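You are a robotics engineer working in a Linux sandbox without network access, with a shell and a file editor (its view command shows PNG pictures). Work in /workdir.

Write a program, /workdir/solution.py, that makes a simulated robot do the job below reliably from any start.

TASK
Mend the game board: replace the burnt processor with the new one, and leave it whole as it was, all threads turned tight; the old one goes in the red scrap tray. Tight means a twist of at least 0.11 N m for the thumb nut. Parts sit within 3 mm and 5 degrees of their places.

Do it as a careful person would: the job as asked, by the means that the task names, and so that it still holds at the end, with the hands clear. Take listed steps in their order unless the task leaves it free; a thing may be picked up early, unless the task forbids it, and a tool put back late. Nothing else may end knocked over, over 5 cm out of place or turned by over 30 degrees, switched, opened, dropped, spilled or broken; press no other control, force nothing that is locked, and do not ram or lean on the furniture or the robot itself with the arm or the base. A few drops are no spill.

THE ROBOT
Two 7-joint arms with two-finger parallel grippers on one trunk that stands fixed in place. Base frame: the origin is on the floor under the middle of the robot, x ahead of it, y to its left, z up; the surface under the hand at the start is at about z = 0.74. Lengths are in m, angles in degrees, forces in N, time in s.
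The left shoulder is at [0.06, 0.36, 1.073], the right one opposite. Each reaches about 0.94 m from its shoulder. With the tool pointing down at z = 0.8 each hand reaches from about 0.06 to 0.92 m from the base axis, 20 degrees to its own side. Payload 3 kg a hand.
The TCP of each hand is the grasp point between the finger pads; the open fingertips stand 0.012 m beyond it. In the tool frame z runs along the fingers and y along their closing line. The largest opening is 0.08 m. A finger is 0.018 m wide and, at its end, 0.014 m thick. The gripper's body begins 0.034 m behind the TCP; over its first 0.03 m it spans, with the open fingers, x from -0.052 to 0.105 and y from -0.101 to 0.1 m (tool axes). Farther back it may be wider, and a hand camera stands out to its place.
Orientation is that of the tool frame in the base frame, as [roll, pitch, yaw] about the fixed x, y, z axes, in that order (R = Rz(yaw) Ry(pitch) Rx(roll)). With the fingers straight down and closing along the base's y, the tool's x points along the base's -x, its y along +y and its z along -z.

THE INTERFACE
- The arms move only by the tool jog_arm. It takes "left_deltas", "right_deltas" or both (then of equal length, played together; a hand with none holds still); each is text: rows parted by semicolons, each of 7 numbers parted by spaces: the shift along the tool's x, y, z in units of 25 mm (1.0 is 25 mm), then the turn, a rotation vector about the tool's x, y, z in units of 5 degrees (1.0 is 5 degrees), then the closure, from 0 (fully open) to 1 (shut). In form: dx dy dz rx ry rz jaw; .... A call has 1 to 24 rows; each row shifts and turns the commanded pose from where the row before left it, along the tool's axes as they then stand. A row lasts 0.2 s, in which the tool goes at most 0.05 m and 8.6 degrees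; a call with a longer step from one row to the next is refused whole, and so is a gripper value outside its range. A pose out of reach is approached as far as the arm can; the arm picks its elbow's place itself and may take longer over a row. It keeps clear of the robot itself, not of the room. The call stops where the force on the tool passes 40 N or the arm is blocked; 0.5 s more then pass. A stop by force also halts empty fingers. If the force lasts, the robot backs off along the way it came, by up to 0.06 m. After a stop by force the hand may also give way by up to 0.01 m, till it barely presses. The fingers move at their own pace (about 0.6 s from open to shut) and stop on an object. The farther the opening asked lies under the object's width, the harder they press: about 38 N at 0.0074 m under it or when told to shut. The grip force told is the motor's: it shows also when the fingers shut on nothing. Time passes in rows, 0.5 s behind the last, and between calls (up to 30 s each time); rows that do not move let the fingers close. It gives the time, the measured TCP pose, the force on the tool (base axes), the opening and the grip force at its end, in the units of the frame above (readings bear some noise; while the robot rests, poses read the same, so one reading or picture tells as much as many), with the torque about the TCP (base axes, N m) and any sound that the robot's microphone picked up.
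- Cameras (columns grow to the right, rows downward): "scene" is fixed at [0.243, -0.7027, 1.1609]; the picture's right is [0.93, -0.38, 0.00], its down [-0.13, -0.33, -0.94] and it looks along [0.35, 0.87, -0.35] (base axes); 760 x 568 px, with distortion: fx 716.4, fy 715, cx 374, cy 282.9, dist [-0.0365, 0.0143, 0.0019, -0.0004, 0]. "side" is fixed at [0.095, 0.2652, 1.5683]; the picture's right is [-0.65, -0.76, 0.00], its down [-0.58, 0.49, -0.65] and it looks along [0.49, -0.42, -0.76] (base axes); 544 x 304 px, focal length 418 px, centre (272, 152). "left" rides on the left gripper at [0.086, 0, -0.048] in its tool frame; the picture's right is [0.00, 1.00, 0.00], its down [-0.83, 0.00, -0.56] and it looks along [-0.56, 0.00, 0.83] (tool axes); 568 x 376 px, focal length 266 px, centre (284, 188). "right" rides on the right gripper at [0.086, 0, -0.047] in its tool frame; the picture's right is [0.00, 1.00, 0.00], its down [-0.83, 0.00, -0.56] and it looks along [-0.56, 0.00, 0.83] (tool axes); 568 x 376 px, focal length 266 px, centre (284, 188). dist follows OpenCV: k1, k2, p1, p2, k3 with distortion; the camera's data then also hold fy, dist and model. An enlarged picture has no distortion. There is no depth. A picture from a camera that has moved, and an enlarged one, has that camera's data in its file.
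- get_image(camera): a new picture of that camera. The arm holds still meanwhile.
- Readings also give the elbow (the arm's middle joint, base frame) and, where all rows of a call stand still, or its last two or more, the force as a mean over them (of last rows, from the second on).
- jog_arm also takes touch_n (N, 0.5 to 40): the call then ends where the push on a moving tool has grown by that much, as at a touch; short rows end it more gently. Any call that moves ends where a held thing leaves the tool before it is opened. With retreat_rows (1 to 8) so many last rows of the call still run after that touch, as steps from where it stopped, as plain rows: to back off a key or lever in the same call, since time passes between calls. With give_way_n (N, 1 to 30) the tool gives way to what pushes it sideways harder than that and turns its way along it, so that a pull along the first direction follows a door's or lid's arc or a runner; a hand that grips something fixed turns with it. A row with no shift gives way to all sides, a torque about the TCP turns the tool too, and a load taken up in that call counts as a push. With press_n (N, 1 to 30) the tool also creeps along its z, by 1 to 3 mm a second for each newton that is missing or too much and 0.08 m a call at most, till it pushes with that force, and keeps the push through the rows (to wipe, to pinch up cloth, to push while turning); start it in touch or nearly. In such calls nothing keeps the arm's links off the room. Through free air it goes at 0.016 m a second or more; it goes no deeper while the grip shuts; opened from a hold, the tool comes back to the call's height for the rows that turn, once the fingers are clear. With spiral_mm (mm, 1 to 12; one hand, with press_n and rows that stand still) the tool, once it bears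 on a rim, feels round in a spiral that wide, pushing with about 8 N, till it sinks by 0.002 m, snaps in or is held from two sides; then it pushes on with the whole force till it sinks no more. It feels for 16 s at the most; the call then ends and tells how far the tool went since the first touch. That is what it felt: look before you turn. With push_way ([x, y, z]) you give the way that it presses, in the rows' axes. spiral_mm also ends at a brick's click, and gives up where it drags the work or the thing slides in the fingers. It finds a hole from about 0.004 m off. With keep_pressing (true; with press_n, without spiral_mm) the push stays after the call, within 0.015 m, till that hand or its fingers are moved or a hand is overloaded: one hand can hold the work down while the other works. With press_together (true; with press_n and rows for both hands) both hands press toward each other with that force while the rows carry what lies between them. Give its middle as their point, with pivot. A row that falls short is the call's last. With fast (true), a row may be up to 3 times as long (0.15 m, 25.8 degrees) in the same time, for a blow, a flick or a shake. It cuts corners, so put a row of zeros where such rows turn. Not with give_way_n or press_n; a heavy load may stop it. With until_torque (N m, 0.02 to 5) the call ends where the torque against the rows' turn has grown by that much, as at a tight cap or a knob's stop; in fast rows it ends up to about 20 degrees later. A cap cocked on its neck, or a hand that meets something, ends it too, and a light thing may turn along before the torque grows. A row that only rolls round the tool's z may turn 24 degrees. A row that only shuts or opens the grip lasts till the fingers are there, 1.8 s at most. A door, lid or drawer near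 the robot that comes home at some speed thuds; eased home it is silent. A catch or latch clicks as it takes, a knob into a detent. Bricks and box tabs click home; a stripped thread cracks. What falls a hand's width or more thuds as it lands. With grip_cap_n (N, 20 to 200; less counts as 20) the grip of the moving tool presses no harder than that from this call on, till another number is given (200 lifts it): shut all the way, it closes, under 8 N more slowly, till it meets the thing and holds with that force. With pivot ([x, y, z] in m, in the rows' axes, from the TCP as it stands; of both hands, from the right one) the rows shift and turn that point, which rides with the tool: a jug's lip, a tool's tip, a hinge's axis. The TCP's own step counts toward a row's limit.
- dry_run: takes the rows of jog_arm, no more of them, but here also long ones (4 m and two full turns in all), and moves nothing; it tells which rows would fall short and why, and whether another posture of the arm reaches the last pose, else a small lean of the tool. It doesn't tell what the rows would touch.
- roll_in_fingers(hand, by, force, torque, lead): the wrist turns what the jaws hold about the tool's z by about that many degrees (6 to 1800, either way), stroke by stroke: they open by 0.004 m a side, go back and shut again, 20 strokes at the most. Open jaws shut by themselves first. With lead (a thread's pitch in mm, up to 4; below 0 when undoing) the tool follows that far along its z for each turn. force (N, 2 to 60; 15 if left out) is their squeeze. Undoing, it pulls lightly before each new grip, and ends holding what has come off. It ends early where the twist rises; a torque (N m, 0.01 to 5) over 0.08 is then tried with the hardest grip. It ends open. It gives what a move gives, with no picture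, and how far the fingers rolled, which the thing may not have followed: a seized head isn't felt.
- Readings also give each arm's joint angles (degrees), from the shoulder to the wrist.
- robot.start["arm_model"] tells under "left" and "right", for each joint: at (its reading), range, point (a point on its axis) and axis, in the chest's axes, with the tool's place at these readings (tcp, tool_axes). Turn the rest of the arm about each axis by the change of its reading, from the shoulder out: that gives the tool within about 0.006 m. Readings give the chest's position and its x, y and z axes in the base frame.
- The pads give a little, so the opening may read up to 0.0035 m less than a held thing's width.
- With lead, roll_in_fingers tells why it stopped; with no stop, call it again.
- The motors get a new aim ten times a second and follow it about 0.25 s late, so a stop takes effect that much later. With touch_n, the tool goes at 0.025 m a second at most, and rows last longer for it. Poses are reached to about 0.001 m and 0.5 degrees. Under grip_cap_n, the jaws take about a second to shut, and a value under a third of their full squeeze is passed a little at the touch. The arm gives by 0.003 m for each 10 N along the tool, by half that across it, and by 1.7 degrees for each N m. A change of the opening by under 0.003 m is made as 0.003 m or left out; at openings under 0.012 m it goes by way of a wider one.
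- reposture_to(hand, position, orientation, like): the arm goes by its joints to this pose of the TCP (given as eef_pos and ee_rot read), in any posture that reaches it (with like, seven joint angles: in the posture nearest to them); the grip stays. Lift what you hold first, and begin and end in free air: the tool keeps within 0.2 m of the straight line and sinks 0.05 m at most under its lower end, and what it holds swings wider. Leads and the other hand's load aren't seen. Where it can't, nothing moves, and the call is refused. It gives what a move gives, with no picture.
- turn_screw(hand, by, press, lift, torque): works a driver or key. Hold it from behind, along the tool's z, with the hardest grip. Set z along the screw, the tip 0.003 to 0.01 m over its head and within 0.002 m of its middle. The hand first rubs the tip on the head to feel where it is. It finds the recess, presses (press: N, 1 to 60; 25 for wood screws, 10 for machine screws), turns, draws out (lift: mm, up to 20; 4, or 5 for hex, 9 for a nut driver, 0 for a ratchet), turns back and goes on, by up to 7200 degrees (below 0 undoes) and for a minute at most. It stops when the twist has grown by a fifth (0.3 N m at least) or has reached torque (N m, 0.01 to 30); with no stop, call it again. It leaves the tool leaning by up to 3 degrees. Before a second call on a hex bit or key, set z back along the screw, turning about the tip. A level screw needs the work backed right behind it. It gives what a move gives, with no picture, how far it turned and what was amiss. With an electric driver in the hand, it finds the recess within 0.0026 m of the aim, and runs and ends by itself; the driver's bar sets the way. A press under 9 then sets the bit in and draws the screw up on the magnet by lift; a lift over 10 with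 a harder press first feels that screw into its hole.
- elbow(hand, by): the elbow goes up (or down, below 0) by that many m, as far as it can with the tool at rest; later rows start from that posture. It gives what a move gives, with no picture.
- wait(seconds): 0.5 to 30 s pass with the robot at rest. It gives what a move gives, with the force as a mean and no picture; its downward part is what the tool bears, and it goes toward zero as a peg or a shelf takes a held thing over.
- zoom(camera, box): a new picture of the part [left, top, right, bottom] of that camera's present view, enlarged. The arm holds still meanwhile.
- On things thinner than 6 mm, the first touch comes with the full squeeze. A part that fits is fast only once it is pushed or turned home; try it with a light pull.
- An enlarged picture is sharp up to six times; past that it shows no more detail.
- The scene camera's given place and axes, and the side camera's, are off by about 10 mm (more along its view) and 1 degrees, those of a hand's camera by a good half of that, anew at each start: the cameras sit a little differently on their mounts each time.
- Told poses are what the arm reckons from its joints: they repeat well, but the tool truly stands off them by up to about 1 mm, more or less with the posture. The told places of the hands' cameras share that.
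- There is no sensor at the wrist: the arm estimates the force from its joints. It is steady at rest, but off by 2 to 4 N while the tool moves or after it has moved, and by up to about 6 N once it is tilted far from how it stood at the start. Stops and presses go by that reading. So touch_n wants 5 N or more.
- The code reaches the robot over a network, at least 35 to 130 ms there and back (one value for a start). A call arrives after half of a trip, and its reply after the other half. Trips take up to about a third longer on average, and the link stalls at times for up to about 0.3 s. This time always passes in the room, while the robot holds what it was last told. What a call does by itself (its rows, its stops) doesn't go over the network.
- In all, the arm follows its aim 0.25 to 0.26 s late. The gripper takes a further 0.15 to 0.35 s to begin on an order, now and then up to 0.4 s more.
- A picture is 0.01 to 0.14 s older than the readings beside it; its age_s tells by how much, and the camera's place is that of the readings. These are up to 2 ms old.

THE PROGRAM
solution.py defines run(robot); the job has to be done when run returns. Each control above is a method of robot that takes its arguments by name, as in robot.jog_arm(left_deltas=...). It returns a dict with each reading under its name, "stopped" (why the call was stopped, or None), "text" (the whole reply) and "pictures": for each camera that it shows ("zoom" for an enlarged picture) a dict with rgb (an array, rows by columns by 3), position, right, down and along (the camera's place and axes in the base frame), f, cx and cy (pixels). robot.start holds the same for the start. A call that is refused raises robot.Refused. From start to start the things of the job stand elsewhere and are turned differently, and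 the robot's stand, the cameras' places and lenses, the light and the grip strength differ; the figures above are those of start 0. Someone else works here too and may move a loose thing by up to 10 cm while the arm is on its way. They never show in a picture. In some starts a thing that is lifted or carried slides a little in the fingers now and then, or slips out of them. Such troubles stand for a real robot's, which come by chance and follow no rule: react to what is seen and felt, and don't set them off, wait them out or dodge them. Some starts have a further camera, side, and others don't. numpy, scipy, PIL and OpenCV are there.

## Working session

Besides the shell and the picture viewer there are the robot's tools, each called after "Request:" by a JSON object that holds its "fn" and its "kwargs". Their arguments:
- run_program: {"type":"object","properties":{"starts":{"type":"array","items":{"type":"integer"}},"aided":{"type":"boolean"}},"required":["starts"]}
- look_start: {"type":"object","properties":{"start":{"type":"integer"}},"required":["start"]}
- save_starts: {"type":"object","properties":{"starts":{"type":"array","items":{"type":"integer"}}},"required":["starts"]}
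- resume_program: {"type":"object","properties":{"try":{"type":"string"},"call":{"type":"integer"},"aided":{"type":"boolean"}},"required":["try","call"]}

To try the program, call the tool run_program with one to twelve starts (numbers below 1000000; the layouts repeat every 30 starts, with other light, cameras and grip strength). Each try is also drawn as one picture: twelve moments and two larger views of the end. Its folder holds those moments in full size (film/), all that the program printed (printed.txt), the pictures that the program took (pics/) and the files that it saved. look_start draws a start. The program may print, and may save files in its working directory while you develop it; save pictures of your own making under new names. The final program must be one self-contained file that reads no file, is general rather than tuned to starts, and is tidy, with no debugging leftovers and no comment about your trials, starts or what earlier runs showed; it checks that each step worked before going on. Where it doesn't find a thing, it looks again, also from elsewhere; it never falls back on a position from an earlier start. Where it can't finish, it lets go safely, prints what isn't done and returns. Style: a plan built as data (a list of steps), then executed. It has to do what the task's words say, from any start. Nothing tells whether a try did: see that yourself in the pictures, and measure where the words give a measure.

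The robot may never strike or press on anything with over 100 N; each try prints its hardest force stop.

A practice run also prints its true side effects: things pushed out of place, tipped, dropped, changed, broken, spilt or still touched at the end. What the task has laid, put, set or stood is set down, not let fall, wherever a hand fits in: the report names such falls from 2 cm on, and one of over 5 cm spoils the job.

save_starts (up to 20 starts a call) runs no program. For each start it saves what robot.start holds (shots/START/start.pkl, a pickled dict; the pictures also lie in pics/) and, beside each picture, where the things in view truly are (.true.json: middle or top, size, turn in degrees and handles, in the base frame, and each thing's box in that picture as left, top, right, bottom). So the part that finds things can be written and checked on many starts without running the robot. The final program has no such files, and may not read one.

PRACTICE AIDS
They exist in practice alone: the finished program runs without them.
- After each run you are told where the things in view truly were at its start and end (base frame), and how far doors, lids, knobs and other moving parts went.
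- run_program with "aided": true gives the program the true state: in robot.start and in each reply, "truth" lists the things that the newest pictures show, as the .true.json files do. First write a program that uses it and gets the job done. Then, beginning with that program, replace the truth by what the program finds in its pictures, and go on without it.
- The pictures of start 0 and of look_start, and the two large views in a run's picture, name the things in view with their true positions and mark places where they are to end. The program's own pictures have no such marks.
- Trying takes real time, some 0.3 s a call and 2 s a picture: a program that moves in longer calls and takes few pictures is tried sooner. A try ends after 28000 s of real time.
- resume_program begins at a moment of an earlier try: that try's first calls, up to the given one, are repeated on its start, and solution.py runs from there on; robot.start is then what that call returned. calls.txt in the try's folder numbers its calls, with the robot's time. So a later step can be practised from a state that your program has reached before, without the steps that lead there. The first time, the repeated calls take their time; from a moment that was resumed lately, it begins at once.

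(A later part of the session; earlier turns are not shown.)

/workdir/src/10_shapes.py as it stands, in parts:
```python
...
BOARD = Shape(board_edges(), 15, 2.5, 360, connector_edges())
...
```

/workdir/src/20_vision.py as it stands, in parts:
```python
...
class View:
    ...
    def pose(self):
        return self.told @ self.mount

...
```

```bash
cd /workdir; cp -r src /workdir/dev/src_015
cat > dev/ev.sh <<'EOF'
#!/bin/sh
# ev.sh run pattern before after : log round each match, without noise
cut -c1-${5:-170} /workdir/runs/$1/log.txt | grep -v "TRUTH \(game\|yellow\|orange\|pink\|red\|teal\|brown\|large\|button\)\|fit BOARD\|track_board\|find BOARD" | sed 's/   */  /g; s/the commanded pose.*//' | grep -m${6:-1} -B$3 -A$4 "$2"
EOF
chmod +x dev/ev.sh; for s in 18 19 20 22 24; do echo "== $s"; dev/ev.sh 015_start$s "left the tool\|slipped out" 7 1; grep -A60 -m1 "!! .*Dropped" runs/015_start$s/log.txt | grep -m2 "TRUTH \(thumb\|cool\|new\|fan\)" | sed 's/   */ /g'; done
```

```text
== 18
 662.6  478  settled [-0.39  0.22 -0.18] yaw 0.00 tilt 0.10
 664.1  479  . jog_ l n1 {'grip_cap_n': 28} -> [513.3, -86.5, 753.9] w15.4 g24 F[-0.2, 0.3, 0.5] M0.00 j7 55 
 664.1  479  lift left <second nut mat>
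 665.9  480  . jog_ l n6  -> [514.0, -86.7, 840.7] w15.4 g24 F[1.9, -0.4, -2.5] M-0.13 j7 53 
 665.9  480  fetch => left
 665.9  480  insert left <second nut hand> 0.0070 0.0040
 665.9  480  line_up left <second nut hand>
 667.8  481  . jog_ l n11  -> [592.6, 17.6, 840.9] w4.8 g0 F[-1.8, -0.4, -0.9] M-0.11 j7 41 STOP stopped in row 8 (left hand): the held thing left the tool; the 
 667.8  481  !! line_up Dropped the second nut slipped out of the hand
 671.9 487 TRUTH thumb nut2 [570, -10, 759] yaw -22 tilt 0
== 19
 116.6  67  settled [0.22 0.26 0.22] yaw 0.09 tilt 0.14
 140.5  68  . roll r n1 {'hand': 'right', 'by': -900, 'lead': -0.7, 'force': 20} -> [627.1, -51.4, 829.4] w16.3 g17 F[0.0, 0.5, -1.5] M-0.14 j7 -190 STOP it has com
 140.5  68  text: fingers rolled: -470.0 | strokes: 3 | stopped: it has come off its thread and is still held
 141.8  69  . jog_ r n1 {'grip_cap_n': 28} -> [627.1, -51.4, 829.3] w16.0 g26 F[0.0, 0.4, -1.4] M-0.14 j7 -190 
 141.8  69  lift right <first nut seat>
 141.8  69  feel [0.8353 0.0020] [0.8410 0.0050]
 143.3  70  . jog_ r n4 {'touch_n': 9} -> [627.0, -51.5, 841.7] w16.6 g0 F[-0.3, 0.4, -2.0] M-0.18 j7 -191 
 143.3  70  !! feel Dropped the first nut slipped out of the hand
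 143.3  70  !! lift Dropped the first nut slipped out of the hand
 149.5 76 TRUTH thumb nut1 [627, -50, 815] yaw 195 tilt 0
== 20
 314.4  172  park right <fan hand>
 314.4  172  free_spot right
 314.4  172  free_spot => (483.8 -83.8 740.0 y0.0 t0.0)
 317.8  173  . jog_ r n14  -> [484.7, -83.6, 843.4] w49.1 g27 F[0.3, -1.6, 0.5] M0.05 j7 36 
 318.6  174  . jog_ r n1  -> [484.9, -83.7, 843.3] w49.1 g27 F[0.2, -1.6, 0.5] M0.03 j7 36 
 318.6  175  TRUTH cooling fan1 [484, -84, 835] yaw 0 tilt 0
 318.6  175  set_down right <fan hand> (483.8 -83.8 740.0 y0.0 t0.0) mat
 320.1  176  . jog_ r n5  -> [484.1, -84.4, 788.8] w43.3 g0 F[0.9, -0.2, 1.7] M-0.04 j7 38 STOP stopped in row 4 (right hand): the held thing left the tool; the co
 320.1  176  text: right joints allow a turn about the tool's z of: [130.0, -280.0] | heard: thud | stopped in row 4 (right hand): the held thing left the tool; 
 326.8 182 TRUTH cooling fan1 [484, -85, 747] yaw 0 tilt 0
 342.1 198 TRUTH cooling fan1 [484, -84, 834] yaw 0 tilt 0
== 22
 450.0  277  . jog_ r n5  -> [604.4, -291.0, 842.7] w26.9 g26 F[1.1, -1.3, -0.8] M-0.04 j7 4 
 450.0  277  fetch => right
 450.0  277  mount right <new processor hand>
 450.0  277  insert right <new processor hand> 0.0045 0.0000
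 450.0  277  line_up right <new processor hand>
 453.4  278  . jog_ r n14  -> [591.0, -71.8, 842.7] w26.9 g25 F[-0.2, -0.2, -0.2] M0.04 j7 40 
 454.3  279  . jog_ r n1  -> [591.3, -71.8, 834.0] w20.7 g0 F[0.2, 0.0, 0.0] M0.05 j7 40 
 454.3  279  !! line_up Dropped the new processor slipped out of the hand
 454.3  279  !! insert Dropped the new processor slipped out of the hand
 459.6 285 TRUTH new processor1 [591, -72, 761] yaw -11 tilt 0
 477.2 305 TRUTH new processor1 [591, -72, 824] yaw -11 tilt 1
== 24
 294.2  164  park right <fan hand>
 294.2  164  free_spot right
 294.2  164  free_spot => (474.7 -154.8 740.0 y0.0 t0.0)
 297.4  165  . jog_ r n13  -> [475.4, -155.2, 843.4] w49.2 g25 F[0.3, 0.6, -1.1] M0.18 j7 30 
 298.3  166  . jog_ r n1  -> [475.4, -155.2, 843.1] w49.2 g25 F[0.3, 0.6, -1.1] M0.18 j7 30 
 298.3  167  TRUTH cooling fan1 [475, -155, 834] yaw 0 tilt 0
 298.3  167  set_down right <fan hand> (474.7 -154.8 740.0 y0.0 t0.0) mat
 300.2  168  . jog_ r n5  -> [475.3, -154.7, 770.1] w43.7 g0 F[0.1, -0.3, 1.4] M0.15 j7 34 STOP stopped in row 5 (right hand): the held thing left the tool; the co
 300.2  168  !! set_down Dropped the fan slipped out of the hand
 307.5 174 TRUTH cooling fan1 [475, -154, 747] yaw 0 tilt 0
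 320.7 188 TRUTH cooling fan1 [475, -155, 834] yaw 1 tilt 0
```

```bash
cd /workdir; ls; cat build.sh; wc -l src/*
```

```text
__pycache__
build.sh
dev
pics
runs
shots
solution.py
src
start0
summ.py
#!/bin/sh
# build.sh [dev]
cd /workdir
if [ "$1" = dev ]; then cat src/*.py dev/spy.py $2 > solution.py; else cat src/*.py > solution.py; fi
python3 -m py_compile solution.py && wc -l solution.py
   73 src/00_head.py
  141 src/10_shapes.py
  226 src/20_vision.py
  178 src/30_arm.py
  522 src/40_job.py
   46 src/50_plan.py
 1186 total
```

```bash
cd /workdir; cat src/00_head.py src/10_shapes.py src/20_vision.py
```

```text
"""Replace the burnt processor of the game board and put the cooler back on.

The hand cameras find every part by fitting a model of its edges.  PLAN, near
the end of the file, lists the steps of the job; run() carries them out.
"""
import copy
import math
from dataclasses import dataclass, field

import cv2
import numpy as np
from scipy import fft
from scipy.spatial.transform import Rotation

MM = 0.001
TABLE_Z = 0.74


class Trouble(Exception):
    """A step did not work out."""


# --------------------------------------------------------------------------
# Poses: 4 x 4 matrices, in metres
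# --------------------------------------------------------------------------

def pose_at(x=0.0, y=0.0, z=0.0, yaw=0.0):
    c, s = math.cos(math.radians(yaw)), math.sin(math.radians(yaw))
    return np.array([[c, -s, 0, x], [s, c, 0, y], [0, 0, 1, z], [0, 0, 0, 1.0]])


def pose_of(shift, turn):
    """The pose made of a shift and a rotation vector."""
    pose = np.eye(4)
    pose[:3, :3] = Rotation.from_rotvec(turn).as_matrix()
    pose[:3, 3] = shift
    return pose


def twist_of(pose):
    """Shift and rotation vector of a pose, as six numbers."""
    return np.r_[pose[:3, 3], Rotation.from_matrix(pose[:3, :3]).as_rotvec()]


def between(first, second):
    """The second pose in the frame of the first."""
    return np.linalg.inv(first) @ second


def apply(pose, points):
    return np.asarray(points, float) @ pose[:3, :3].T + pose[:3, 3]


def raised(pose, height):
    return pose_at(z=height) @ pose


def yaw_of(pose):
    return math.degrees(math.atan2(-pose[0, 1], pose[1, 1]))


def tilt_of(pose):
    return math.degrees(math.acos(min(1.0, max(-1.0, pose[2, 2]))))


def wrapped(angle, period=360.0):
    return (angle + period / 2) % period - period / 2


def apart(first, second):
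    """Level distance between two poses."""
    return math.hypot(*(first[:2, 3] - second[:2, 3]))


# --------------------------------------------------------------------------
# Models of the parts, in millimetres, with z = 0 at the foot
# --------------------------------------------------------------------------

# What the inside of an edge has more of than the outside.
LIGHT = np.array([0.58, 0.58, 0.58])
DARK = -LIGHT
GOLD = np.array([0.62, 0.15, -0.77])
BLUE = np.array([0.10, 0.45, 0.89])
RED = np.array([0.72, -0.56, -0.41])
GREEN = np.array([-0.55, 0.80, -0.25])
GREY = -GREEN
ANY = np.zeros(3)

# When an edge shows: always, only on the camera's side, only on the far side.
ALWAYS, NEAR, FAR = 0, 1, -1


def line(start, end, z, tone, gap=1.5, side=ALWAYS):
    """Edge points along a line that has the inside on its left."""
    start, run = np.array(start, float), np.subtract(end, start)
    length = np.linalg.norm(run)
    count = max(1, round(length / gap))
    return [(*(start + run * (i + 0.5) / count), z, run[1] / length, -run[0] / length, 0, *tone, side)
            for i in range(count)]


def outline(corners, z, tone, gap=1.5, side=ALWAYS):
    return [point for start, end in zip(corners, corners[1:] + corners[:1])
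            for point in line(start, end, z, tone, gap, side)]


def box(x, y, dx, dy, z, tone, gap=1.5, side=ALWAYS):
    corners = [(x + i * dx / 2, y + j * dy / 2) for i, j in ((-1, -1), (1, -1), (1, 1), (-1, 1))]
    return outline(corners, z, tone, gap, side)


def block(x, y, dx, dy, foot, top, tone, gap=1.5):
    """The silhouette of a block of one colour."""
    return box(x, y, dx, dy, top, tone, gap, FAR) + box(x, y, dx, dy, foot, tone, gap, NEAR)


def circle(x, y, radius, z, tone, gap=1.5, side=ALWAYS):
    count = 4 * max(3, round(math.pi * radius / gap / 2))
    angles = (np.arange(count) + 0.5) * 2 * math.pi / count
    return [(x + radius * c, y + radius * s, z, c, s, 0, *tone, side)
            for c, s in zip(np.cos(angles), np.sin(angles))]


def frame(z, tone, side=ALWAYS):
    """The straight sides of a 50 mm square with round corners."""
    return [point for point in box(0, 0, 50, 50, z, tone, 2, side) if min(map(abs, point[:2])) < 21.5]


def cut_square(half, cut):
    return [(cut - half, -half), (half, -half), (half, half), (-half, half), (-half, cut - half)]


class Shape:
    """Edge points of a part.  Its face, at that height, is searched for on a grid of cells."""

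    def __init__(self, edges, face, cell, period, fine=()):
        self.fine = np.arange(len(edges) + len(fine)) >= len(edges)
        edges = np.array([*edges, *fine], float)
        self.points, self.normals = edges[:, :3] * MM, edges[:, 3:6]
        self.tones, self.sides = edges[:, 6:9], edges[:, 9]
        self.signed = self.tones.any(1)
        self.radius = np.hypot(*self.points[:, :2].T).max()
        self.face, self.cell, self.period = face * MM, cell * MM, period


STUDS = ((-20, 20), (20, -20))


def board_edges():
    edges = box(0, -20, 135.8, 212.3, 14, GREEN, 4) + box(-63.2, -19.4, 9.7, 96.1, 14, GOLD, 2.2)
    chips = [(x, -82.2, 15.2, 34.4) for x in (-24, -2, 20, 42)]
    chips += [(-22, 64, 23.6, 14.3), (20, 64, 29.6, 14.3), (-46, 0, 10.4, 25.6), (48, -2, 10.4, 21.6)]
    for chip in chips:
        edges += box(*chip, 15.2, GREY, 3)
    for x in (-62, 62):
        edges += circle(x, 80, 2.65, 15.5, LIGHT) + circle(x, -120, 2.65, 15.5, LIGHT)
    return edges + block(-48, -86, 9, 30, 14, 23, LIGHT, 3)


def connector_edges():
    return [point for y in -66.22 + 4.46 * np.arange(22)
            for point in line((-67, y - 1.2), (-59, y - 1.2), 14, GOLD, 4)
            + line((-59, y + 1.2), (-67, y + 1.2), 14, GOLD, 4)]


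def guard_edges():
    rings = circle(0, 0, 22.5, 6, DARK, 2)
    for outer, inner in ((17.65, 15.8), (11.7, 9.85), (5.7, 3.85)):
        rings += circle(0, 0, outer, 6, LIGHT, 2) + circle(0, 0, inner, 6, DARK, 2)
    edges = frame(6, LIGHT) + [point for point in rings if min(map(abs, point[:2])) > 1.6]
    return edges + [point for x, y in STUDS for point in circle(x, y, 2.75, 6, DARK, 1)]


def fan_edges():
    edges = frame(15, ANY) + frame(0, DARK, NEAR) + circle(0, 0, 23.4, 15, DARK, 2)
    edges += circle(0, 0, 9.55, 14.5, LIGHT, 1)
    return edges + [point for x, y in STUDS for point in circle(x, y, 2.75, 15, DARK, 1)]


def sink_edges():
    edges = box(0, 0, 50, 50, 0, ANY, 4, NEAR)
    for i in range(11):
        x, low, high = 4.85 * (i - 5), -16 if i > 8 else -25, 16 if i < 2 else 25
        edges += line((x + 0.75, low), (x + 0.75, high), 20, BLUE if i < 10 else ANY, 5)
        edges += line((x - 0.75, high), (x - 0.75, low), 20, BLUE if i > 0 else ANY, 5)
        edges += 4 * line((x - 0.5, low), (x + 0.5, low), 20, ANY)
        edges += 4 * line((x + 0.5, high), (x - 0.5, high), 20, ANY)
    return edges


def processor_edges():
    return (outline(cut_square(13.5, 5.7), 8, ANY) + outline(cut_square(15, 6.2), 0, DARK, 4, NEAR)
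            + outline([(-12, -7.4), (-7.4, -12), (-4.2, -4.2)], 8, GOLD, 0.6))


def nut_edges():
    return (circle(0, 0, 2.3, 11, DARK, 0.4) + circle(0, 0, 8.1, 11, GOLD, 1.2)
            + circle(0, 0, 8.38, 3, GOLD, 1.5, NEAR))


def tray_edges():
    walls = [point for point in block(0, 0, 96, 100, 0, 16, RED, 4)
             if point[0] < 47.9 or abs(point[1]) > 36 or point[-1] == NEAR]
    return walls + line((48, -35), (48, 35), 30, RED, 4, FAR)


BOARD = Shape(board_edges(), 15, 2.5, 360, connector_edges())
GUARD = Shape(guard_edges(), 6, 1, 180)
FAN = Shape(fan_edges(), 15, 1, 180)
SINK = Shape(sink_edges(), 20, 1, 180)
PROCESSOR = Shape(processor_edges(), 8, 0.8, 360)
NUT = Shape(nut_edges(), 11, 0.7, 0)
TRAY = Shape(tray_edges(), 8, 3, 360)


# --------------------------------------------------------------------------
# Vision
# --------------------------------------------------------------------------

def slack(xy, z, tilt, yaw):
    """How far a fit may move a part (mm and degrees, one sigma)."""
    return np.r_[np.array([xy, xy, z]) * MM, np.radians([tilt, tilt, yaw])]


LEVEL = slack(20, 0.01, 0.01, 20)
MOUNT_SLACK = slack(6, 6, 0.7, 0.7)


def camera_axes(picture):
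    return Rotation.from_matrix(np.column_stack([picture[k] for k in ("right", "down", "along")]))


class View:
    """A hand camera's picture, anchored on the tool's reading and corrected for the camera's mount."""

    def __init__(self, picture, tcp, offset, mount):
        self.rgb = np.asarray(picture["rgb"], np.float32)
        self.blurred = {}
        self.f = float(picture["f"])
        self.centre = np.array([picture["cx"], picture["cy"]]) - 0.5
        axes = camera_axes(picture)
        self.told = pose_of(tcp + axes.apply(offset), axes.as_rotvec())
        self.mount = mount

    @property
    def pose(self):
        return self.told @ self.mount

    def reds(self):
        """The same view with all that is reddish in plain red, and the rest in black."""
        view = copy.copy(self)
        smooth = cv2.GaussianBlur(self.rgb, (0, 0), 1)
        view.rgb = (smooth[..., :1] > 1.08 * smooth[..., 1:2] + 4) * np.float32([255, 0, 0])
        view.blurred = {}
        return view

    def project(self, points):
        """Pixels and depths of points in the base frame."""
        local = apply(np.linalg.inv(self.pose), points)
        depth = np.maximum(local[..., 2], 1e-3)
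        return self.centre + self.f * local[..., :2] / depth[..., None], depth

    def shows(self, pixels, margin=1):
        rows, columns = self.rgb.shape[:2]
        return ((pixels >= margin) & (pixels <= (columns - 1 - margin, rows - 1 - margin))).all(-1)

    def colours(self, pixels, blur=1):
        if blur not in self.blurred:
            self.blurred[blur] = cv2.GaussianBlur(self.rgb, (0, 0), 0.8 * blur)
        pixels = np.clip(pixels, -9, 9999).astype(np.float32)
        return cv2.remap(self.blurred[blur], pixels[..., 0], pixels[..., 1], cv2.INTER_LINEAR,
                         borderMode=cv2.BORDER_REPLICATE)

    def from_above(self, centre, half, z, cell):
        """The level plane at z as a map (rows along x, columns along y), and what is seen of it."""
        count = 2 * math.ceil(half / cell) + 1
        steps = ((np.arange(2 * count) + 0.5) / 2 - count / 2) * cell
        x, y = np.meshgrid(centre[0] + steps, centre[1] + steps, indexing="ij")
        pixels, _ = self.project(np.dstack([x, y, np.full_like(x, z)]))
        colours = cv2.resize(self.colours(pixels), (count, count), interpolation=cv2.INTER_AREA)
        return colours, self.shows(pixels)[::2, ::2]

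    def match(self, shape, pose, span):
        """Look across each edge of the shape, span metres each way, for that edge in the picture."""
        points = apply(pose, shape.points)
        across = shape.normals @ pose[:3, :3].T
        pixels, depth = self.project(points)
        tangent = self.project(points + MM * np.cross(pose[:3, 2], across))[0] - pixels
        normal = tangent[:, ::-1] * (1, -1) / (np.linalg.norm(tangent, axis=1, keepdims=True) + 1e-9)
        scale = ((self.project(points + MM * across)[0] - pixels) * normal).sum(1) / MM
        normal *= np.sign(scale)[:, None]
        reach = np.clip(span * np.abs(scale), 1.5, 30)
        stride = 0.5 if reach.max() < 8 else 1.0
        count = math.ceil(reach.max() / stride) + 2
        offsets = np.arange(-count, count + 1) * stride
        blur = max(1, round(np.median(reach) / 3.5))
        strip = self.colours(pixels[:, None] + offsets[:, None] * normal[:, None], blur)
        fall = (strip[:, :-2] - strip[:, 2:]) * blur / (2 * stride)
        strength = np.where(shape.signed[:, None], (fall * shape.tones[:, None]).sum(2),
                            np.linalg.norm(fall, axis=2))
        before, here, after = strength[:, :-2], strength[:, 1:-1], strength[:, 2:]
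        ratio = offsets[2:-2] / reach[:, None]
        peaks = (here >= before) & (here > after) & (here > 2.5) & (np.abs(ratio) <= 1)
        merit = peaks * np.sqrt(np.maximum(here, 0)) * (1.01 - 0.7 * ratio ** 2)
        best = np.arange(len(points)), merit.argmax(1)
        bend = np.minimum(before[best] - 2 * here[best] + after[best], -1e-6)
        miss = offsets[2:-2][best[1]] + stride * 0.5 * (before[best] - after[best]) / bend
        camera = self.pose
        seen = self.shows(pixels, 2) & (shape.sides * ((camera[:3, 3] - points) * across).sum(1) >= 0)
        found = seen & (merit[best] > 0) & ~(shape.fine & (span > 1.6 * MM))
        slope = np.c_[normal, -((pixels - self.centre) * normal).sum(1) / self.f] * (self.f / depth)[:, None]
        local = apply(np.linalg.inv(camera), points)
        push = slope @ camera[:3, :3].T @ pose[:3, :3]
        motion = np.c_[push, np.cross(shape.points, push), -slope, -np.cross(local, slope)]
        pitch = np.maximum(np.abs(scale), 1e-3)
        return Match(seen, found, np.where(found, miss, 0.0), reach, pitch, motion)


@dataclass
class Match:
    """Per edge point: how the picture's edge lies against the model's."""
    seen: np.ndarray
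    found: np.ndarray
    miss: np.ndarray      # pixels
    reach: np.ndarray     # pixels
    pitch: np.ndarray     # pixels per metre across the edge
    motion: np.ndarray    # pixels per motion of the part (6) and of the camera (6)


def fit(shape, pose, views, free=LEVEL, spans=(3, 2, 1.2, 0.7, 0.5), calibrate=False):
    """Move the shape onto its edges.  Returns its pose and the share of edges that agree.

    With calibrate, the mount of the views' camera is fitted too.
    """
    start = pose
    stiffness = 1 / np.r_[free, MOUNT_SLACK if calibrate else np.full(6, 1e-7)] ** 2
    for span in spans:
        matches = [view.match(shape, pose, span * MM) for view in views]
        motion = np.vstack([m.motion[m.found] for m in matches])
        miss = np.concatenate([m.miss[m.found] for m in matches])
        limit = np.concatenate([m.reach[m.found] for m in matches])
        drift = np.r_[twist_of(between(start, pose)), twist_of(views[0].mount) * calibrate]
        step = np.zeros(12)
        for tighten in (1.0, 0.7, 0.5, 0.4):
            weight = 1 / (1 + ((miss - motion @ step) / (tighten * limit)) ** 2) ** 2 / limit ** 2
            step = np.linalg.solve(motion.T @ (weight[:, None] * motion) + np.diag(stiffness),
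                                   motion.T @ (weight * miss) - stiffness * drift)
        pose = pose @ pose_of(step[:3], step[3:6])
        if calibrate:
            for view in views:
                view.mount = view.mount @ pose_of(step[6:9], step[9:])
    return pose, agreement(shape, pose, views)


def agreement(shape, pose, views):
    """Share of the shape's edges that the pictures show where the pose puts them."""
    good = seen = 0
    for view in views:
        m = view.match(shape, pose, 1.0 * MM)
        good += (m.found & (np.abs(m.miss) < np.maximum(0.6, 0.3 * MM * m.pitch))).sum()
        seen += max(m.seen.sum(), 0.4 * len(m.seen))
    return good / seen


def edge_layers(colours, seen, tone):
    """Two maps that hold the direction of the edges of one tone, whatever their contrast."""
    shades = colours @ tone.astype(np.float32) if tone.any() else colours
    x, y = (np.atleast_3d(cv2.Sobel(shades, cv2.CV_32F, i, 1 - i, ksize=3)) / -8 for i in (0, 1))
    size = np.sqrt((x ** 2 + y ** 2).sum(2, keepdims=True) + 6)
    x, y = x * seen / size, y * seen / size
    layers = (x[..., 0], y[..., 0]) if tone.any() else ((x ** 2 - y ** 2).sum(2), 2 * (x * y).sum(2))
    return [cv2.GaussianBlur(layer, (0, 0), 0.7) for layer in layers]


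def search(shape, view, centre, radius, foot, yaws=None, count=4):
    """The likeliest poses of a level shape whose foot is at that height, within radius of centre."""
    cell = shape.cell
    colours, seen = view.from_above(centre, radius + shape.radius + 4 * cell, foot + shape.face, cell)
    colours = cv2.GaussianBlur(colours, (0, 0), 0.7)
    seen = cv2.erode(seen.astype(np.float32), np.ones((3, 3), np.uint8))[..., None]
    tones, kinds = np.unique(shape.tones, axis=0, return_inverse=True)
    layers = np.array([layer for tone in tones for layer in edge_layers(colours, seen, tone)])
    side = len(colours)
    padded = (fft.next_fast_len(side, real=True),) * 2
    spectra = fft.rfft2(layers, padded)
    lens = view.pose[:3, 3] - (centre[0], centre[1], foot)
    lean = (shape.points[:, 2:] - shape.face) * -lens[:2] / (lens[2] - shape.face)
    if yaws is None:
        turns = max(1, round(math.radians(shape.period) * shape.radius / (2.5 * cell)))
        yaws = np.arange(turns) * shape.period / turns
    best, best_yaw = np.full((side, side), -1.0, np.float32), np.zeros((side, side))
    for yaw in yaws:
        turn = pose_at(yaw=yaw)
        normals = apply(turn, shape.normals)
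        shown = (shape.sides * (normals @ lens) >= 0) & ~shape.fine
        row, column = np.round((apply(turn, shape.points)[:, :2] + lean)[shown] / cell).astype(int).T
        (x, y, _), signed, layer = normals[shown].T, shape.signed[shown], 2 * kinds.ravel()[shown]
        stencil = np.zeros((len(layers), *padded), np.float32)
        np.add.at(stencil, (layer, row, column), np.where(signed, x, x * x - y * y) / len(row))
        np.add.at(stencil, (layer + 1, row, column), np.where(signed, y, 2 * x * y) / len(row))
        score = fft.irfft2((spectra * fft.rfft2(stencil).conj()).sum(0), padded)[:side, :side]
        best_yaw[score > best] = yaw
        best = np.maximum(best, score)
    steps = (np.arange(side) - side // 2) * cell
    best[np.hypot(steps[:, None], steps) > radius] = -1
    poses = []
    while len(poses) < count and best.max() > 0.05:
        row, column = np.unravel_index(best.argmax(), best.shape)
        poses.append((best.max(), pose_at(centre[0] + steps[row], centre[1] + steps[column], foot,
                                          best_yaw[row, column])))
        cv2.circle(best, (int(column), int(row)), 4, -1, -1)
    return poses


def find(shape, view, centre, radius, foot, free=LEVEL, yaws=None, count=4):
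    """Poses of the shape near centre, each with its share of agreeing edges, the best first."""
    spans = [k * shape.cell / MM for k in (2.5, 2, 1.4, 1)] + [1.2, 0.8]
    candidates = search(shape, view, centre, radius, foot, yaws, count)
    fits = [fit(shape, pose, [view], free, spans) for score, pose in candidates
            if score > max(0.24, 0.7 * candidates[0][0])]
    return sorted(fits, key=lambda found: -found[1])


def colour_at(view, pose, points):
    """The median colour at points (mm) of a thing."""
    pixels, _ = view.project(apply(pose, np.array(points) * MM))
    return np.median(view.colours(pixels[None])[0], axis=0) + 1


def bare_mat(view, centre, half, cell, mat=None):
    """A map of where nothing lies on the mat, and the mat's hue."""
    colours, seen = view.from_above(centre, half, TABLE_Z, cell)
    light = np.log(colours + 8)
    hue = np.dstack([light[..., 0] - light[..., 1], light[..., 2] - light[..., 1]])
    relief = cv2.morphologyEx(light.mean(2), cv2.MORPH_GRADIENT, np.ones((3, 3), np.uint8))
    plain = seen & (relief < 0.2)
    if mat is None:
        mat = np.median(hue[plain], axis=0)
    return plain & (np.linalg.norm(hue - mat, axis=2) < 0.14), mat
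```

```bash
cd /workdir; cat src/30_arm.py
```

```text
# --------------------------------------------------------------------------
# One arm and its camera.  The hand's pose is kept upright: the identity has
# the fingers pointing down, closing along y, and the camera on the -x side.
# --------------------------------------------------------------------------

TO_TOOL = np.array([-1.0, 1.0, -1.0])
REACH = 0.765               # level distance from the shoulder within which the hand works well
WRIST = (-192.0, 88.0)      # usable range of the wrist's roll
GRIP_N = 28
TOUCH_N = 6
ROLL_ROW = 23.9


class Dropped(Trouble):
    """The part in the hand is gone."""


class Arm:
    def __init__(self, robot, side):
        self.robot, self.side = robot, side
        self.sign = 1 if side == "left" else -1
        self.shoulder = np.array([0.06, 0.36 * self.sign])
        self.read(robot.start)
        self.aim = self.pose
        self.jaw = min(1.0, max(0.0, 1 - self.width / 0.08))
        self.load = None
        picture = robot.start["pictures"][side]
        self.offset = camera_axes(picture).inv().apply(picture["position"] - self.pose[:3, 3])
        self.mount = np.eye(4)
        self.calibrated = False

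    def read(self, reply):
        turn = Rotation.from_euler("xyz", reply[self.side + "_ee_rot"], degrees=True)
        self.pose = pose_of(reply[self.side + "_eef_pos"], turn.as_rotvec()) @ np.diag([*TO_TOOL, 1])
        self.force = np.array(reply[self.side + "_ft_force"])
        self.width = reply[self.side + "_width"]
        self.squeeze = reply[self.side + "_grasp_force"]
        self.joint7 = reply[self.side + "_joint angles"][6]

    # ---- where the hand can go

    def distance(self, pose):
        return np.linalg.norm(pose[:2, 3] - self.shoulder)

    def bearing(self, pose):
        x, y = pose[:2, 3] - self.shoulder
        return math.degrees(math.atan2(y, x))

    def wrist_for(self, pose):
        """About the wrist's roll that this hand pose takes."""
        middle = sum(WRIST) / 2
        return middle + wrapped(self.sign * (yaw_of(pose) - self.bearing(pose)) - middle)

    def can_face(self, pose):
        return WRIST[0] <= self.wrist_for(pose) <= WRIST[1]

    def with_wrist(self, pose, wrist):
        """The upright hand pose at that place that has the wrist at that roll."""
        return pose_at(*pose[:3, 3], self.bearing(pose) + self.sign * wrist)

    def within_reach(self, pose):
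        """The pose, drawn in toward the shoulder as far as it needs to be."""
        drawn = pose.copy()
        drawn[:2, 3] += (self.shoulder - pose[:2, 3]) * max(0.0, 1 - (REACH + 0.015) / self.distance(pose))
        return drawn

    # ---- moving

    def row(self, shift=(0, 0, 0), turn=(0, 0, 0), jaw=None):
        return [*(TO_TOOL * shift / 0.025), *(TO_TOOL * np.degrees(turn) / 5), self.jaw if jaw is None else jaw]

    def roll_rows(self, degrees, most=ROLL_ROW, jaw=None):
        count = math.ceil(abs(degrees) / most - 1e-6)
        return [self.row(turn=(0, 0, math.radians(degrees) / count), jaw=jaw) for _ in range(count)]

    def path_rows(self, start, end, fractions):
        turn = twist_of(between(start, end))[3:]
        rows = []
        for done, reached in zip([0.0, *fractions], fractions):
            axes = start[:3, :3] @ Rotation.from_rotvec(turn * done).as_matrix()
            rows.append(self.row(axes.T @ (end - start)[:3, 3] * (reached - done), turn * (reached - done)))
        return rows

    def play(self, rows, **options):
        """Run the rows.  Returns why they stopped early, if they did."""
        for first in range(0, len(rows), 24):
            batch = rows[first:first + 24]
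            text = "; ".join(" ".join("%.5f" % value for value in row) for row in batch)
            reply = self.robot.jog_arm(**{self.side + "_deltas": text}, **options)
            self.read(reply)
            self.jaw = batch[-1][6]
            for row in batch:
                self.aim = self.aim @ pose_of(TO_TOOL * row[:3] * 0.025, np.radians(TO_TOOL * row[3:6] * 5))
            short = "out of reach" in reply["text"]
            if reply["stopped"] or short or "press_n" in options:
                self.aim = self.pose
            if self.load and ("left the tool" in (reply["stopped"] or "") or not self.holds(self.load)):
                raise Dropped("the %s slipped out of the hand" % self.load.name)
            if short:
                raise Trouble("a pose is out of the %s arm's reach" % self.side)
            if reply["stopped"]:
                return reply["stopped"]
        return None

    def move(self, target):
        """Go through free air in a straight line, easing in and out."""
        if np.linalg.norm((self.aim - self.pose)[:3, 3]) > 3 * MM:
            self.aim = self.pose
        present = self.joint7 + wrapped(self.wrist_for(self.aim) - self.joint7)
        swing = self.sign * (self.wrist_for(target) - present) + self.bearing(target) - self.bearing(self.aim)
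        swing = swing if abs(swing) > 70 else 0.0
        start = self.aim @ pose_at(yaw=swing)
        change = twist_of(between(start, target))
        stride = 0.025 if self.load else 0.045
        count = math.ceil(1e-6 + math.pi / 2 * max(np.linalg.norm(change[:3]) / stride,
                                                   math.degrees(np.linalg.norm(change[3:])) / 8.4))
        fractions = (1 - np.cos(np.arange(1, count + 1) * math.pi / count)) / 2
        stopped = self.play(self.roll_rows(swing) + self.path_rows(start, target, fractions))
        if stopped:
            raise Trouble("the %s arm was stopped on its way" % self.side)

    def travel(self, target, height):
        """Go to the target by way of at least that height."""
        height = max(height, target[2, 3])
        if self.aim[2, 3] < height - 2 * MM:
            self.move(raised(self.aim, height - self.aim[2, 3]))
        self.move(raised(target, height - target[2, 3]))
        if target[2, 3] < height:
            self.move(target)

    def settle(self, target):
        """Go to the target and take out what the arm is then still off by."""
        self.move(target)
        for allowed in np.linspace(0.3, 0.65, 8) * MM:
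            error = (target - self.pose)[:3, 3]
            if math.hypot(*error[:2]) < allowed and abs(error[2]) < 0.7 * MM:
                break
            self.play([self.row(0.5 * self.aim[:3, :3].T @ error)])

    def feel(self, *legs, touch=TOUCH_N):
        """Go straight up or down through (height, step) legs.  Tells whether something was in the way."""
        rows, height = [], self.pose[2, 3]
        for goal, step in legs:
            count = round(abs(goal - height) / step)
            if (goal - height) * (legs[-1][0] - self.pose[2, 3]) > 0 and count:
                rows += [self.row(self.aim[2, :3] * (goal - height) / count)] * count
                height = goal
        return bool(rows and self.play(rows, touch_n=touch))

    def open(self, width):
        self.load = None
        self.play([self.row(jaw=1 - width / 0.08)])

    def shut(self):
        self.play([self.row(jaw=1.0)], grip_cap_n=GRIP_N)

    def holds(self, part):
        return self.squeeze > 5 and -4 * MM < self.width - part.width < 2 * MM

    # ---- looking

    def look(self):
        self.play([self.row()])
        picture = self.robot.get_image(camera=self.side)["pictures"][self.side]
        return View(picture, self.pose[:3, 3], self.offset, self.mount)

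    def zoom(self, view, shape, pose):
        """An enlarged picture of a shape in the view just taken."""
        rows, columns = view.rgb.shape[:2]
        pixels, _ = view.project(apply(pose, shape.points))
        low, high = pixels.min(0) - 8, pixels.max(0) + 8
        half = np.clip(max((high - low) / (columns, rows)), 1 / 6, 1) * np.array([columns, rows]) / 2
        middle = np.clip((low + high) / 2, half, (columns, rows) - half)
        box = [int(value) for value in (*(middle - half), *(middle + half))]
        picture = self.robot.zoom(camera=self.side, box=box)["pictures"]["zoom"]
        return View(picture, self.pose[:3, 3], self.offset, self.mount)
```

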